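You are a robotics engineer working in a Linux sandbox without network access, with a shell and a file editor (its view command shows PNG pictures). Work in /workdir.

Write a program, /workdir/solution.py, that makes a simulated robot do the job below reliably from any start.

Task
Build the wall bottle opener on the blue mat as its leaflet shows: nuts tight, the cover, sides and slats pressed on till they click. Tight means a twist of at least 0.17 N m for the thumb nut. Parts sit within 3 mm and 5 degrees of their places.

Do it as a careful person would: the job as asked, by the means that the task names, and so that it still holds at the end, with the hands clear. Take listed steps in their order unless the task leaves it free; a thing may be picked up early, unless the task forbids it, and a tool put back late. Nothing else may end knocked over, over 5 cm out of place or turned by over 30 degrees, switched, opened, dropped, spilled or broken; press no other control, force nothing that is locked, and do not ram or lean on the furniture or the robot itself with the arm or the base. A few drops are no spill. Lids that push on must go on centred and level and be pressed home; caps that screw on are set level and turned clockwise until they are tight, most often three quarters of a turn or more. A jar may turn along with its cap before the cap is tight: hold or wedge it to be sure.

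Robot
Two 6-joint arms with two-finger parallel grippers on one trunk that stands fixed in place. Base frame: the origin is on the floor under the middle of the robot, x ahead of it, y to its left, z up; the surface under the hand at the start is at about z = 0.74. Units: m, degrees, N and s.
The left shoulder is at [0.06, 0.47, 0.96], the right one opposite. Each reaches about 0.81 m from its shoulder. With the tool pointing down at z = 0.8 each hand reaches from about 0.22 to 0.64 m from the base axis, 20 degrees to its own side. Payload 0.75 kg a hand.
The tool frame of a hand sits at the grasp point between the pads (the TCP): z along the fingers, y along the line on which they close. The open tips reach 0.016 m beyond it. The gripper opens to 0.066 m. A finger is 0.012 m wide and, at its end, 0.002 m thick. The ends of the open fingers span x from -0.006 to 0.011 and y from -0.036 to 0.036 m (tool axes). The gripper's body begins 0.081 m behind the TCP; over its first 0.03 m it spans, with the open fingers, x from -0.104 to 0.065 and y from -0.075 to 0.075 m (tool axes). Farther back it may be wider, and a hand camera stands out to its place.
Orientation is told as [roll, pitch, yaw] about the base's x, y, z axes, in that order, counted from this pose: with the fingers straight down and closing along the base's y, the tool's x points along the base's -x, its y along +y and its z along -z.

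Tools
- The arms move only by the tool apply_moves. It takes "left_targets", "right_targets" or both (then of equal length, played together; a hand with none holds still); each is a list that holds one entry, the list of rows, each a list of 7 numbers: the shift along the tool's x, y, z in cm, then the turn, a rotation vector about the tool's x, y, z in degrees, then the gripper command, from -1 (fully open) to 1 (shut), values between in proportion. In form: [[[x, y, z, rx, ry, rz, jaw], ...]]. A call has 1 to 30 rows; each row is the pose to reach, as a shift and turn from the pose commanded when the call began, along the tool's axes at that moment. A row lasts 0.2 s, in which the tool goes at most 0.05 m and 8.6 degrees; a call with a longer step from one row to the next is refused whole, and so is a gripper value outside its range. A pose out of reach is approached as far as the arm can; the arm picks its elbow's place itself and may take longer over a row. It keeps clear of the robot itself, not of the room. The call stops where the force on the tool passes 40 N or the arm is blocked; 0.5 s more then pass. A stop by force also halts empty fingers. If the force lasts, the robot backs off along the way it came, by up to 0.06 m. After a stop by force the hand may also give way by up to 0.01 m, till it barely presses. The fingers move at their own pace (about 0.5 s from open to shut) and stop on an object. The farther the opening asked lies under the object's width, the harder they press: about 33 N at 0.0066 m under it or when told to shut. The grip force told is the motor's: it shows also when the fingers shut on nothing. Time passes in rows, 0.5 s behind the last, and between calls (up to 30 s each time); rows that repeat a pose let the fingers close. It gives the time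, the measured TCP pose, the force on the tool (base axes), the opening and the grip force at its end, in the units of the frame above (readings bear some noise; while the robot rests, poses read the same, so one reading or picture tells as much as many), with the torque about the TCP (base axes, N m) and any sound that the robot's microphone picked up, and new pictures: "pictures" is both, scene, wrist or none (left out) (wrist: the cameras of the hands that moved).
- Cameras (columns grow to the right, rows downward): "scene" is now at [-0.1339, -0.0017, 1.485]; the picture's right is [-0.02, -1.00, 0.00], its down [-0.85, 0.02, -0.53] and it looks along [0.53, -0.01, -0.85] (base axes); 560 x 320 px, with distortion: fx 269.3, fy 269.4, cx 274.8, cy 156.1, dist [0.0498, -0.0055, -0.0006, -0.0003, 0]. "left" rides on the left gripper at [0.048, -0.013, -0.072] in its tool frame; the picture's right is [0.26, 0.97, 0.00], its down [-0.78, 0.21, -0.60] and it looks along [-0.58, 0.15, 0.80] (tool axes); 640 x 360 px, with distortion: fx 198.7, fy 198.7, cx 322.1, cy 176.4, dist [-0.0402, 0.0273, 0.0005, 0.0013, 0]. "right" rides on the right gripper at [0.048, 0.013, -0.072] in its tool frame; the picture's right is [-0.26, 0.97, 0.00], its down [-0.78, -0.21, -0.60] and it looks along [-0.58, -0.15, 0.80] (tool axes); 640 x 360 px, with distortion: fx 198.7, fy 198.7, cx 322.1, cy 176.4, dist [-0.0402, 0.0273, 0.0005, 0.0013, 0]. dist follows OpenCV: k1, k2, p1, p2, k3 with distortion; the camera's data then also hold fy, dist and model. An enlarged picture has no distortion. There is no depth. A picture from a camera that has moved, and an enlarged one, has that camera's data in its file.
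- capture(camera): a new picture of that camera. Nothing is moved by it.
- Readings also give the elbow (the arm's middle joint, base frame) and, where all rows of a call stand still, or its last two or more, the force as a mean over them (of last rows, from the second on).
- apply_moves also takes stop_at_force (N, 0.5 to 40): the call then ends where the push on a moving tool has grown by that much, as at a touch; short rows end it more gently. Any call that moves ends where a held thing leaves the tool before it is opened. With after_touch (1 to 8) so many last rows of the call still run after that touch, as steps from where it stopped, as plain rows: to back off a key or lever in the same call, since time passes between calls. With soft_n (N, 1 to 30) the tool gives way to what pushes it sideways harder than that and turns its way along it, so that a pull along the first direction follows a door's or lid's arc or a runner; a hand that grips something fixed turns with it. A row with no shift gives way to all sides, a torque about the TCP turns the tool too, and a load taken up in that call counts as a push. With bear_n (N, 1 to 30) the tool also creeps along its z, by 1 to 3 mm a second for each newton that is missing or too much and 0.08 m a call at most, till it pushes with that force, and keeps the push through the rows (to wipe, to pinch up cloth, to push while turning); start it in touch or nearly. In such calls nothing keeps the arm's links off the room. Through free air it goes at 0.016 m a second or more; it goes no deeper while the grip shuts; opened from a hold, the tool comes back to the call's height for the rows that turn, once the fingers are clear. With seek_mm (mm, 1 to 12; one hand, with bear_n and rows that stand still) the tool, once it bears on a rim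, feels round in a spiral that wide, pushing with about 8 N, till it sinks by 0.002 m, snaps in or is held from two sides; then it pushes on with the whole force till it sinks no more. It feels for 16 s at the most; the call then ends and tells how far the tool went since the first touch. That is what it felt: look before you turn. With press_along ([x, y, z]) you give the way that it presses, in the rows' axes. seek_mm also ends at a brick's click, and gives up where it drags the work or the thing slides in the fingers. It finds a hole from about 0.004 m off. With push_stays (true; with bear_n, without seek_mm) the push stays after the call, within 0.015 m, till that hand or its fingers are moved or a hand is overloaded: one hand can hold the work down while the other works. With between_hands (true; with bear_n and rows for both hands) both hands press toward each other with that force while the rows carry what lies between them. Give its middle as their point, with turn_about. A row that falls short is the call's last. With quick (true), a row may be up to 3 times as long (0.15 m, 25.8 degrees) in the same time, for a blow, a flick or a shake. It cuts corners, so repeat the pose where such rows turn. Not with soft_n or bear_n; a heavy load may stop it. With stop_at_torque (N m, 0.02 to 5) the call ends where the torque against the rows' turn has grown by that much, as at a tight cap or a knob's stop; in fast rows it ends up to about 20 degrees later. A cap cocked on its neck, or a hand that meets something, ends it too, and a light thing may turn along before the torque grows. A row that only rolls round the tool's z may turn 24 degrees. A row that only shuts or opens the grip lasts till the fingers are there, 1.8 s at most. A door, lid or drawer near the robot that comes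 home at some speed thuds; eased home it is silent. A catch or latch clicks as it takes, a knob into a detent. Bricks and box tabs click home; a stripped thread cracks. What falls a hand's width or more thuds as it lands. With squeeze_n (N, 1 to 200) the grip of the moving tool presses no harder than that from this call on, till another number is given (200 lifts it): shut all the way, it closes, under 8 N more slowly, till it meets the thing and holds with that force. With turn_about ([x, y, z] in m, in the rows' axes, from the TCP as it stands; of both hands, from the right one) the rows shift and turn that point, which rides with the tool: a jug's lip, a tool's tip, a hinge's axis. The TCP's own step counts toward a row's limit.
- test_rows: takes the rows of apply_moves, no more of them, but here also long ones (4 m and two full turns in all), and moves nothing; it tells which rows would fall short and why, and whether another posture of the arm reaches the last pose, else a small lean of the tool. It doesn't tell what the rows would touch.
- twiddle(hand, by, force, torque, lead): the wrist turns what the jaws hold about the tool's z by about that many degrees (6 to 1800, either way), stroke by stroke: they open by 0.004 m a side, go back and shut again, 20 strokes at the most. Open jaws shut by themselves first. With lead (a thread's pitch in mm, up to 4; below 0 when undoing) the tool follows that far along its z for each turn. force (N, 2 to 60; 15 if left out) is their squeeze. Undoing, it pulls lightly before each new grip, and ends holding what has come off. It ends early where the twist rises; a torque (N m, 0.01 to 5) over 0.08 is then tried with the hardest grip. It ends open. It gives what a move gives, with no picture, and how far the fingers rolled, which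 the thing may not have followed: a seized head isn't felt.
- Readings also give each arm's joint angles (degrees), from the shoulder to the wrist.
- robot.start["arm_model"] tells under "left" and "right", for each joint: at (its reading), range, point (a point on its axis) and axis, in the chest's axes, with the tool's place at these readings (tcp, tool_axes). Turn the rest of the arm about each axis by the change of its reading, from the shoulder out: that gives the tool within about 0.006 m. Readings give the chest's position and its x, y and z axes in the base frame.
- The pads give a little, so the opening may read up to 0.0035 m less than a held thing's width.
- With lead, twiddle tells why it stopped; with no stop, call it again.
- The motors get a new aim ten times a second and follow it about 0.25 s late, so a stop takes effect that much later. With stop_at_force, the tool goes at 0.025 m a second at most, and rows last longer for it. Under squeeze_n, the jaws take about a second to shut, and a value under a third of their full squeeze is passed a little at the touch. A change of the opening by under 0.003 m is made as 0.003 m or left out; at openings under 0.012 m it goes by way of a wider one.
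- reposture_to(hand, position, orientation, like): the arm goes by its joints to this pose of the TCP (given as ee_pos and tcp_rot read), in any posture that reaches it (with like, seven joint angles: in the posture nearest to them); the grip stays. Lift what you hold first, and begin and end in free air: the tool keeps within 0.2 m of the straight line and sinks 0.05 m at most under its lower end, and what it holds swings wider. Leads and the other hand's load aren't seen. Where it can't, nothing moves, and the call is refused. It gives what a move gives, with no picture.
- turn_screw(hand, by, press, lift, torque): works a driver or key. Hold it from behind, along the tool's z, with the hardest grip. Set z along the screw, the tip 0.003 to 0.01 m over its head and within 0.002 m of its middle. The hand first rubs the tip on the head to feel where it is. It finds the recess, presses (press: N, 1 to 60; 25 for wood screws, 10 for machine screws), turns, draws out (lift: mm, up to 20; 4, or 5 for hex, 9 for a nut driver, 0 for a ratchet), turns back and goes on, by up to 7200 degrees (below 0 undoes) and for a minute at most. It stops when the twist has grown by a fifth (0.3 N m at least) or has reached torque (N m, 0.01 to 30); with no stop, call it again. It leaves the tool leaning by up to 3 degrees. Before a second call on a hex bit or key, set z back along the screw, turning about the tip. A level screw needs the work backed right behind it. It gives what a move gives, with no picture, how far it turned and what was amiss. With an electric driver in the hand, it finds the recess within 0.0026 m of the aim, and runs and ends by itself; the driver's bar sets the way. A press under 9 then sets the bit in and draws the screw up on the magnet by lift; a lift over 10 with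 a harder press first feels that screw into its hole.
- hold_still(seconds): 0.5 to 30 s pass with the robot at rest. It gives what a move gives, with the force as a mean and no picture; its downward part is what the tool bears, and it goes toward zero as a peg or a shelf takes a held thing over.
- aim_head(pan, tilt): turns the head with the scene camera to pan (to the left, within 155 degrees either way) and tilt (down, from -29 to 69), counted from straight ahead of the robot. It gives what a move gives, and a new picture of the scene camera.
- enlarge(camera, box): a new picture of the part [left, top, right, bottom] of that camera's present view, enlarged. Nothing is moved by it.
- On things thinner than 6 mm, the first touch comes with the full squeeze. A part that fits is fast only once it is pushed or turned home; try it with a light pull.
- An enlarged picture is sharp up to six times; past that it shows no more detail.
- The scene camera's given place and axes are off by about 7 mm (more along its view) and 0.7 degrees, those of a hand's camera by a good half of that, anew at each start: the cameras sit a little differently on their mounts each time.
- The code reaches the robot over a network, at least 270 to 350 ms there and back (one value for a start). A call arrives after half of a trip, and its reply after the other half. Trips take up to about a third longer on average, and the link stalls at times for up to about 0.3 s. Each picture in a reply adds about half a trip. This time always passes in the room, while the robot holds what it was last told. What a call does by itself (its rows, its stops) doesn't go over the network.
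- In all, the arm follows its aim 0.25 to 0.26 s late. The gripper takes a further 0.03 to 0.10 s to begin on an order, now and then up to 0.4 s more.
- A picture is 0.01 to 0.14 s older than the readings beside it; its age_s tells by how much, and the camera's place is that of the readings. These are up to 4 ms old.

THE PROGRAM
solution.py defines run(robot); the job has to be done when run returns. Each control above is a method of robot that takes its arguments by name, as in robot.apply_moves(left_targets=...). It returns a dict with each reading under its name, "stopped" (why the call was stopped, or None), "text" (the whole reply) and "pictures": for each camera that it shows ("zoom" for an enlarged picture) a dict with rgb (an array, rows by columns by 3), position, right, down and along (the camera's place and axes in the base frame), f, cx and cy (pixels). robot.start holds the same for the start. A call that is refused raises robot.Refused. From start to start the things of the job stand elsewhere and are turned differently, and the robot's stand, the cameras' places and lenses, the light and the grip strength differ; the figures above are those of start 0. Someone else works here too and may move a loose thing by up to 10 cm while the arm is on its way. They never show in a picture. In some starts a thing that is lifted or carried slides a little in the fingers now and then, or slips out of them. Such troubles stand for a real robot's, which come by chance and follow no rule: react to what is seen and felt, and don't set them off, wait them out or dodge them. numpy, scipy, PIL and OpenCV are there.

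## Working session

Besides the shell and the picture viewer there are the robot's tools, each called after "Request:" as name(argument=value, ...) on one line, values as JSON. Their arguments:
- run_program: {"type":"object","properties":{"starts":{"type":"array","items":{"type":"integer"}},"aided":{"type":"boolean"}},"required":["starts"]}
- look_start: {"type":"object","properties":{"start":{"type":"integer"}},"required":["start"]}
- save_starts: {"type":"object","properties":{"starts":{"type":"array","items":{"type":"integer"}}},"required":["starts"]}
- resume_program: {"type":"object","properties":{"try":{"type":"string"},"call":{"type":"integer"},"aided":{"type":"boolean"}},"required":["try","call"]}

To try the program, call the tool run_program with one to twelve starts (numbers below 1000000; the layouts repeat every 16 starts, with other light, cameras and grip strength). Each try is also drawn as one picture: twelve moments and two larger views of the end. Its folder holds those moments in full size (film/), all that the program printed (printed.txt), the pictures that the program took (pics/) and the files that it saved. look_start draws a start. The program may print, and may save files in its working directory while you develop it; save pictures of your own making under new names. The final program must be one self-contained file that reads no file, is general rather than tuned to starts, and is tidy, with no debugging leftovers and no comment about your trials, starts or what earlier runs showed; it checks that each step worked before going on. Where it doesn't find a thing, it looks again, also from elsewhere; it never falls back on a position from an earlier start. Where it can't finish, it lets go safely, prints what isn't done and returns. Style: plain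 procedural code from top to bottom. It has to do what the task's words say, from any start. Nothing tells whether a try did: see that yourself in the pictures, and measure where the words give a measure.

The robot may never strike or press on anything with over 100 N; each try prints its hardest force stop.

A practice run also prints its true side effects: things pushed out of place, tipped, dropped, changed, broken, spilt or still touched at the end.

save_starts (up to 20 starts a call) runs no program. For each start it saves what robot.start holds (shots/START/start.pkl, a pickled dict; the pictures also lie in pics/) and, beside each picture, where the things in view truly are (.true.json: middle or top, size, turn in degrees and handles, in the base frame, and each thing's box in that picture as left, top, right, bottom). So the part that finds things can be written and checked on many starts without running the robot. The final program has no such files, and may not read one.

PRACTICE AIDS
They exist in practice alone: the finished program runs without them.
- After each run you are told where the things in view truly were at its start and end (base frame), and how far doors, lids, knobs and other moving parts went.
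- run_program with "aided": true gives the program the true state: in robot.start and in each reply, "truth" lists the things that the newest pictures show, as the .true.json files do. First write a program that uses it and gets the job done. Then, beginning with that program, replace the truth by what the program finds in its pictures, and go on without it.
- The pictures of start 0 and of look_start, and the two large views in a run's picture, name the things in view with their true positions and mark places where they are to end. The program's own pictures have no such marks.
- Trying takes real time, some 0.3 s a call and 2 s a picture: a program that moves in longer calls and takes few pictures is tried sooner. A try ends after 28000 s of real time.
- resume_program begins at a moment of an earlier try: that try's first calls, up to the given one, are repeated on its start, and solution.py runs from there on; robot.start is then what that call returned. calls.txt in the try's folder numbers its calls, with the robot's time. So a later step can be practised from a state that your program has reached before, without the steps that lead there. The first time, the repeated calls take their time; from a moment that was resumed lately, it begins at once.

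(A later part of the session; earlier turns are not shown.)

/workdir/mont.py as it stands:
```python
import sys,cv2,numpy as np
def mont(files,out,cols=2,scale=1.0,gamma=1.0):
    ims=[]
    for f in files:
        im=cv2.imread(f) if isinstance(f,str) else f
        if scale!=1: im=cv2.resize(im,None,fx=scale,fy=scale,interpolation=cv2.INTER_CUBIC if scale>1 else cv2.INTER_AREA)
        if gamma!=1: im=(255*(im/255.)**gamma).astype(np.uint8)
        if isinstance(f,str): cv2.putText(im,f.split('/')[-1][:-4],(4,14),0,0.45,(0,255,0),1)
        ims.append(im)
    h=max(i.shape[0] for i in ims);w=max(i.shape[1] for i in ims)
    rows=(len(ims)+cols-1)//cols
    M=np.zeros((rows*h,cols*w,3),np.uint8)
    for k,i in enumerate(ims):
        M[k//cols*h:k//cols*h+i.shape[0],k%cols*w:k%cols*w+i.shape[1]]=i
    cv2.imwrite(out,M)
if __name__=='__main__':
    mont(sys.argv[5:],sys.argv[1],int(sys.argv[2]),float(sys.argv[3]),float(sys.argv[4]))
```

View /workdir/v/x.png

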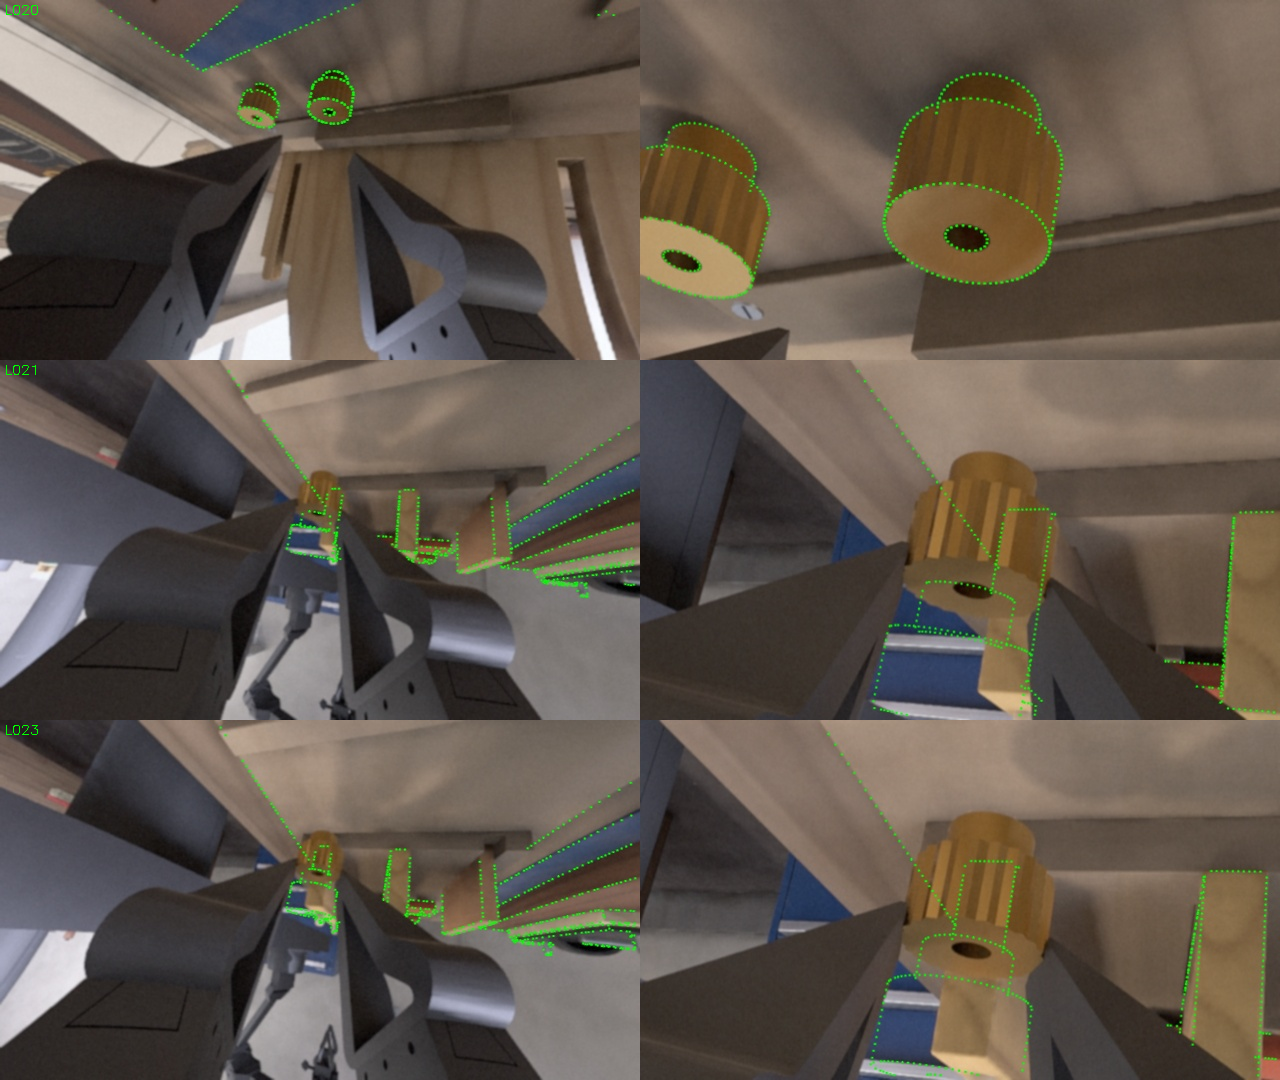

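```bash
cd /workdir; awk '/^#602 PLAN/{p=1} /^#650 /{p=0} p' runs/032_start34/log.txt | grep -v 'pull\|bear' | cut -c1-190;  awk '/^#426 PLAN/{p=1} /^#454 /{p=0} p' runs/032_start37/log.txt | cut -c1-190; awk '/^#63 PLAN/{p=1} /^#163 /{p=0} p' runs/032_start34/log.txt | cut -c1-150; python3 mont.py v/x.png 1 1 1 runs/032_start34/L067.jpg runs/032_start37/L048.jpg runs/032_start40/L054.jpg
```

```text
#602 PLAN side ('slide', 'right', 1.2, 30, array([147.,  -0.,  33.]))
#602 slide_board
 #602 take_hold
  #604 L65 ok x5 m0.70 brd 0.70/166 cam 0.6/0.2 board 0.70/166 true [-0.  0. 24.] err [0.  0.  0.5] tilt 0/0
 #626 L66 ok x1 m0.73 brd 0.80/160 cam 0.4/0.2 board 0.80/160 true [ 0.  0. 24.] err [ 0.  -0.   0.5] tilt 0/0
#626 PLAN side ('fit', 'right', 2.9, 35, array([-0.,  0., 34.]))
#626 take_hold
 #629 L67 BAD x5 m0.63 brd 0.75/506 cam 1.4/0.4 side 0.21/315 true [ -38. -160.   35.] err [-13.7   0.8  -0.5] tilt 0/0
#629 take_hold FALSE
#629 FAILED side
#629 survey
 #636 L68 ok x1 m0.75 brd 0.78/207 cam 1.3/0.2 
 #638 L69 ok x1 m0.75 brd 0.87/101 cam 0.4/0.1 
 #640 L70 ok x1 m0.78 brd 0.79/146 cam 0.6/0.2 
#640 PLAN side ('fit', 'right', 2.5, 35, array([ 0., -0., 34.]))
#640 take_hold
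 #645 L71 ok x1 m0.71 brd 0.92/175 cam 1.3/0.4 side 0.77/363 true [ -34. -210.   35.] err [ 0.3 -0.6  0.2] tilt 0/0
#654 L72 ok x2 m0.71 brd 0.73/258 cam 1.5/0.2 side 0.73/480 true [113.  48.  90.] err [-1.3 -0.7  0.9] tilt 1/0 at [-4.2 -4.4 49.8 -0.1  0.5 -0.6]
#655 hook_into
 #658 L73 ok x1 m0.72 brd 0.69/105 cam 0.4/0.1 side 0.69/480 true [110.  46.  56.] err [-1.5  0.2  0.3] tilt 4/4 at [ 1.2 -2.8 15.3  0.4 -4.   0.2]
 #662 L74 ok x5 m0.68 brd 0.57/97 cam 0.2/0.1 side 0.67/341 true [111.  43.  46.] err [-1.   0.3  0. ] tilt 4/4 at [ 0.7 -0.2  5.  -0.2 -4.4  0.2]
#662 push_down
 #666 !! snap None []
#671 L75 ok x1 m0.72 brd 0.74/144 cam 0.5/0.1 side 0.69/407 true [108.  43.  41.] err [0.7 0.7 0. ] tilt 0/0
#671 over place [ 0.36 -0.3   0.07] [ 0.02 -0.47 -0.19]
#671 centre_board
 #671 slide_board
  #671 take_hold
   #674 L76 ok x1 m0.74 brd 0.74/114 cam 0.6/0.1 board 0.74/114 true [-0.  0. 24.] err [0.  0.  0.5] tilt 0/0
  #709 L77 ok x1 m0.72 brd 0.67/126 cam 0.7/0.2 board 0.67/126 true [ 0.  0. 24.] err [-0.   0.   0.5] tilt 0/0
#709 PLAN side ('fit', 'right', 1.3, 30, array([-0.,  0., 34.]))
#709 take_hold
 #713 L78 ok x1 m0.75 brd 0.91/221 cam 1.3/0.4 side 0.74/401 true [   6. -173.   35.] err [-2.  -0.6  1. ] tilt 1/0
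#722 L79 ok x1 m0.72 brd 0.68/321 cam 0.6/0.2 side 0.73/544 true [112. -47.  92.] err [-0.5 -1.3 -0.3] tilt 1/1 at [-3.5  5.  50.6 -0.8  0.4 -0.4]
#723 hook_into
 #726 L80 ok x5 m0.69 brd 0.63/349 cam 0.3/0.1 side 0.71/551 true [112. -44.  58.] err [-0.6 -0.4 -0.4] tilt 5/5 at [-5.8  1.7 16.6  0.5  4.8  0.4]
 #730 L81 ok x5 m0.68 brd 0.69/376 cam 0.1/0.1 side 0.67/517 true [113. -43.  48.] err [-0.6 -0.7  0.3] tilt 5/5 at [-6.6  0.9  7.3  0.3  4.7 -0. ]
 #737 L82 ok x5 m0.69 brd 0.63/306 cam 0.7/0.4 side 0.77/453 true [108. -43.  42.] err [-0.5 -0.6  0.1] tilt 1/1 at [ 0.2  0.6  1.  -0.2  1.   0.1]
#737 push_down
 #740 !! snap None []
#745 L83 ok x1 m0.73 brd 0.67/312 cam 0.5/0.2 side 0.79/484 true [109. -42.  41.] err [-0.6 -1.1 -0.5] tilt 0/0
#745 over place [-0.07 -0.08 -0.45] [-0.37 -0.23 -0.7 ]
#745 PLAN slat ('fit', 'right', 1.1, 30, array([ 0., 10.,  3.]))
#745 take_hold
 #749 L84 ok x1 m0.79 brd 0.81/154 cam 0.8/0.1 slat 0.89/411 true [ 181. -170.   15.] err [-1.  -0.2 -0.7] tilt 0/0
#756 L85 ok x1 m0.76 brd 0.51/113 cam 0.7/0.2 slat 0.86/342 true [135.  -3. 100.] err [-0.6 -1.3  1. ] tilt 1/1 at [ 2.5  4.  33.4  0.7  0.5  0.2]
#757 lower_onto
 #760 L86 ok x1 m0.76 brd 0.61/107 cam 0.2/0.1 slat 0.88/342 true [137.  -1.  81.] err [-0.2 -1.   0.8] tilt 0/0 at [ 0.1  1.6 14.2  0.   0.2 -0.1]
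 #766 L87 ok x1 m0.76 brd 0.69/112 cam 0.3/0.0 slat 0.86/342 true [138.   0.  68.] err [-0.8 -1.   1. ] tilt 0/0 at [-0.2  0.6  1.4 -0.1 -0.1  0. ]
#766 push_down
 #768 !! snap None []
#773 L88 ok x1 m0.78 brd 0.51/100 cam 0.3/0.1 slat 0.86/327 true [137.   0.  67.] err [-0.3 -0.4  1.6] tilt 1/0
#773 over place [0.07 0.45 1.69] [-0.13  0.06  0.26]
#773 PLAN slat ('fit', 'right', 3.5, 45, array([0., 0., 3.]))
#773 take_hold
 #776 L89 ok x1 m0.78 brd 0.73/269 cam 0.5/0.2 slat 0.90/267 true [ 124. -172.   15.] err [-1.5 -1.7  0.1] tilt 0/0
#783 L90 ok x1 m0.72 brd 0.59/159 cam 0.5/0.2 slat 0.86/310 true [81. -1. 99.] err [ 0.1 -0.   0.3] tilt 1/1 at [-2.1  0.7 31.7  0.8  0.3  0.1]
#784 lower_onto
 #787 L91 ok x5 m0.71 brd 0.47/67 cam 0.1/0.1 slat 0.87/310 true [81. -1. 80.] err [-0.5 -1.   0.1] tilt 0/0 at [-1.6  1.6 12.5  0.3  0.2 -0.2]
 #793 L92 ok x5 m0.73 brd 0.38/83 cam 0.1/0.1 slat 0.90/310 true [80. -1. 68.] err [-0.8  0.1  0.6] tilt 0/0 at [-0.3  0.5  1.  -0.1 -0.   0.1]
#793 push_down
 #795 !! snap None []
#800 L93 ok x1 m0.76 brd 0.51/122 cam 0.4/0.0 slat 0.88/296 true [79.  0. 67.] err [ 0.  -0.5  0.8] tilt 0/0
#800 over place [-0.09  0.16  0.32] [-0.22 -0.23  0.01]
#800 centre_board
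#426 PLAN cover ('rest', 'right', 3.7, 20, array([-0.,  0., 11.]))
#426 take_hold
 #430 L48 BAD x5 m0.37 brd 0.81/75 cam 1.8/0.6 cover 0.21/342 true [247. -17.  11.] err [ -2.5 -58.8  -0.9] tilt 0/0
#430 take_hold FALSE
#430 FAILED cover
#430 survey
#436 PLAN cover ('rest', 'right', 4.6, 30, array([ 0.,  0., 11.]))
#436 take_hold
 #440 L49 ok x1 m0.72 brd 0.83/161 cam 2.6/0.2 cover 0.68/400 true [247. -17.  11.] err [-1.2 -1.4 -0.6] tilt 1/0
#444 put_down
 #448 L50 ok x1 m0.78 brd 0.84/194 cam 1.6/0.3 cover 0.72/359 true [ 220. -239.   52.] err [-2.5 -1.1 -1.3] tilt 1/2 at [ 3.  -1.7 40.2  1.1 -0.6 -0.1]
 #454 L51 ok x1 m0.73 brd 0.87/171 cam 0.4/0.1 cover 0.65/407 true [ 222. -243.   11.] err [-2.7 -0.6 -0.7] tilt 0/0
#63 PLAN opener ('fit', 'left', 3.7, 25, array([ 8., -0.,  2.]))
#63 take_hold
 #66 L12 ok x3 m0.72 brd 0.76/483 cam 0.9/0.2 opener 0.68/263 true [-122. -117.   20.] err [-2.2 -1.   0.3] tilt 0/0
#73 L13 ok x5 m0.69 brd 0.56/311 cam 0.7/0.1 opener 0.77/330 true [-102.  -48.   72.] err [-0.7 -0.2  0.6] tilt 0/0 at [-12.7 -48.2  32.1  -0.3   0.1 
#74 lower_onto
 #77 L14 ok x1 m0.75 brd 0.86/224 cam 0.7/0.2 opener 0.60/295 true [-88.   2.  65.] err [-2.7 -0.6  4.5] tilt 3/1 at [-1.2  1.6 29.   0.7  2.8 -0.2]
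 #79   bear 4 [-0.3  0.9 22.   0.2 -0.2 -0.2] [0.1, 1.0, 11.3]
 #80   bear 4 [-0.   1.3 21.9  0.1 -0.2 -0. ] [10.8, -4.0, 4.2]
 #81   bear 4 [-0.   1.3 21.9  0.3 -0.3  0.1] [18.5, -7.8, 3.1]
 #82   bear 4 [-0.   1.2 21.9  0.5 -0.3  0.1] [10.0, -3.4, 2.7]
 #83   bear 4 [-0.   1.2 21.9  0.6 -0.3  0.1] [18.8, -8.1, 3.1]
 #84   bear 4 [-0.   0.9 22.   0.7 -0.3  0.3] [13.7, -5.3, 2.1]
 #85   bear 4 [-0.   0.2 22.2  0.1 -0.1  0.2] [-14.6, 9.3, 10.1]
 #86   bear 4 [ 0.2  0.4 22.2  0.  -0.2  0.3] [-16.6, 10.3, 9.4]
 #87   bear 4 [ 0.3  0.6 22.2 -0.1 -0.2  0.4] [-18.3, 10.7, 10.5]
 #88   bear 4 [ 0.5  0.7 22.3 -0.1 -0.1  0.1] [4.5, -3.0, 3.6]
 #89   bear 4 [ 0.5  0.8 22.2  0.1 -0.4  0.1] [15.4, -6.9, 4.9]
 #90   bear 4 [ 0.5  0.7 22.2  0.2 -0.5  0. ] [17.8, -8.9, 3.4]
 #91   bear 4 [ 0.  -0.2 21.9  0.6 -0.7 -0. ] [18.2, -9.4, 2.4]
 #92   bear 4 [-0.4 -0.9 22.   0.5 -0.7 -0.1] [4.4, -3.0, 1.2]
 #93   bear 4 [-0.7 -1.3 22.   0.7 -0.7 -0.3] [7.0, -4.5, 3.1]
 #94   bear 4 [-1.1 -2.4 21.8  0.2 -0.5  0.1] [-4.3, 1.9, 2.3]
 #95   bear 4 [-1.2 -2.5 21.8 -0.1 -0.2  0. ] [-16.8, 9.6, 7.3]
 #96   bear 4 [-1.  -2.  21.8 -0.4 -0.1 -0. ] [-18.2, 10.2, 9.5]
 #97   bear 4 [ 0.4  0.2 21.7 -0.3 -0.3 -0.2] [-18.7, 9.4, 10.8]
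 #98   bear 4 [ 1.1  1.1 21.8  0.4 -0.4  0.4] [19.2, -8.3, 3.3]
 #99   bear 4 [ 1.2  1.1 21.8  0.4 -0.4  0.4] [16.9, -7.5, 1.7]
 #100   bear 4 [ 1.2  1.2 21.8  0.2 -0.3  0.3] [-15.5, 8.5, 8.8]
 #101   bear 4 [ 1.2  1.1 21.8  0.1 -0.2  0.2] [2.3, -3.3, 5.4]
 #102   bear 4 [ 1.2  1.2 21.8  0.2 -0.3  0. ] [-5.3, 1.3, 8.1]
 #103   bear 4 [ 1.2  1.2 21.8  0.2 -0.3 -0.1] [-5.7, 1.4, 6.6]
 #104   bear 4 [ 0.  -0.4 21.9  0.6 -0.5 -0.4] [18.6, -10.9, 2.0]
 #105   bear 4 [-0.2 -0.5 21.8  0.6 -0.6 -0.4] [5.1, -3.4, 7.1]
 #106   bear 4 [-0.2 -0.5 21.9  0.3 -0.6 -0.5] [-16.2, 5.9, 7.3]
 #107   bear 4 [-0.5 -1.  21.8  0.4 -0.5 -0.4] [19.0, -9.2, 3.8]
 #108   bear 4 [-0.3 -0.9 21.6  0.4 -0.5 -0.4] [18.2, -10.5, 1.3]
 #109   bear 4 [-0.9 -1.7 21.7  0.4 -0.5 -0.3] [19.8, -9.6, 0.9]
 #110   bear 4 [-1.  -1.7 21.7  0.  -0.3 -0.2] [-16.4, 9.6, 8.9]
 #111   bear 4 [-1.  -1.8 21.7  0.  -0.2 -0.1] [-1.2, 1.9, 5.1]
 #112   bear 4 [-1.  -1.9 21.7 -0.1 -0.2  0.1] [-1.7, 1.7, 5.6]
 #113   bear 4 [ 0.2 -0.5 21.6 -0.1 -0.3  0.1] [-17.5, 10.2, 11.2]
 #114   bear 4 [ 0.7  0.  21.7 -0.1 -0.3  0.1] [-18.6, 11.5, 10.2]
 #115   bear 4 [ 1.8  0.9 21.8 -0.1 -0.3  0.2] [-18.8, 10.2, 10.1]
#115 lower_onto FALSE
#120 L15 ok x5 m0.70 brd 0.59/308 cam 0.1/0.1 opener 0.75/292 true [-87. -44.  61.] err [-1.4 -0.3  1.3] tilt 1/1 at [  1.4 -44.5  21.8  -1.1   0.9   
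#121 lower_onto
 #124 L16 ok x1 m0.75 brd 0.84/236 cam 0.5/0.2 opener 0.68/295 true [-86.   3.  67.] err [-2.3 -0.9  1.8] tilt 1/1 at [ 1.6  2.3 28.3  0.9  0.7 -0.9]
 #126   bear 4 [-0.6 -0.6 19.8 -0.3  0.1 -0.2] [8.5, -4.4, 8.6]
 #127   bear 4 [-0.1 -0.2 19.8 -0.3  0.1 -0.1] [-19.5, 10.1, 6.6]
 #128   bear 4 [ 0.2  0.7 19.7 -0.  -0.   0. ] [0.7, 0.3, 5.4]
 #129   bear 4 [ 0.3  0.5 19.7 -0.  -0.   0.1] [16.2, -6.1, 2.3]
 #130   bear 4 [ 0.4  0.4 19.7 -0.3  0.1  0.4] [-10.9, 6.1, 2.5]
 #131   bear 4 [ 0.5  0.7 19.7 -0.2  0.1  0.3] [-20.3, 9.4, 5.7]
 #132   bear 4 [ 0.6  0.6 19.8 -0.2  0.1  0.2] [5.7, -2.7, -1.4]
 #133   bear 4 [ 0.4  0.5 19.8 -0.  -0.  -0.1] [-2.0, -0.9, 2.2]
 #134   bear 4 [ 0.1 -0.2 19.9 -0.4  0.1 -0.4] [-17.6, 7.8, 1.9]
 #135   bear 4 [-0.1  0.2 19.7  0.1 -0.  -0. ] [20.2, -10.6, -1.3]
 #136   bear 4 [-0.7 -0.3 19.4  0.3 -0.1  0.1] [20.3, -11.9, -1.1]
 #137   bear 4 [-0.8 -0.4 19.4  0.3 -0.1 -0. ] [20.5, -10.3, -1.0]
 #138   bear 4 [-1.1 -1.1 19.5 -0.  -0.   0.3] [10.2, -3.4, -2.4]
 #139   bear 4 [-1.2 -1.2 19.5  0.2 -0.   0.4] [9.5, -4.2, 0.1]
 #140   bear 4 [-1.5 -1.9 19.8 -0.  -0.   0.3] [4.4, -2.0, 1.0]
 #141   bear 4 [-0.6 -1.  19.7 -0.4  0.4  0. ] [-19.4, 11.1, 5.7]
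 #142   bear 4 [-0.3 -0.8 19.7 -0.4  0.4  0.1] [-19.3, 10.7, 5.3]
 #143   bear 4 [ 0.7  0.1 19.7 -0.4  0.4  0.1] [-20.6, 11.1, 6.3]
 #144   bear 4 [ 1.5  1.2 19.8 -0.3  0.4  0.4] [-20.3, 11.2, 6.4]
 #145   bear 4 [ 1.4  0.6 19.9 -0.2  0.4 -0.2] [-1.2, -0.7, 1.5]
 #146   bear 4 [ 1.5  0.7 19.7 -0.2  0.2 -0.3] [-7.0, 2.6, 6.0]
 #147   bear 4 [ 1.6  0.8 19.7 -0.2  0.2 -0.3] [-17.2, 7.3, 5.8]
 #148   bear 4 [ 1.1  0.3 19.7 -0.  -0.  -0.3] [20.2, -11.8, -0.4]
 #149   bear 4 [ 0.2  0.  19.8 -0.2 -0.  -0.3] [7.9, -6.3, -1.3]
 #150   bear 4 [-0.1  0.  19.8 -0.  -0.2 -0.4] [19.9, -10.7, -0.3]
 #151   bear 4 [-0.5 -0.4 19.5  0.1 -0.1 -0.2] [21.0, -10.8, -1.8]
 #152   bear 4 [-1.3 -1.2 19.7 -0.  -0.1 -0. ] [20.5, -10.1, -1.7]
 #153   bear 4 [-4.3 -1.9 17.7 -0.   0.2 -0.1] [17.1, -9.2, -3.9]
 #154   bear 4 [-4.2 -1.6 15.8  0.2  0.5 -0. ] [4.7, -0.9, 1.2]
 #155   bear 2.5 [-3.3 -1.9 11.7 -0.7  0.7 -0. ] [-21.4, 10.5, 1.3]
 #156   bear 2.5 [-3.3 -1.   5.1 -0.3  0.5  0.1] [3.0, -0.2, 2.8]
 #158 L17 ok x1 m0.71 brd 0.63/337 cam 0.6/0.2 opener 0.77/280 true [-89.   0.  44.] err [-1.  0.  1.] tilt 1/1 at [-0.1 -0.1  4.5 -0.5  0.5  0.2]
#158 push_down
```

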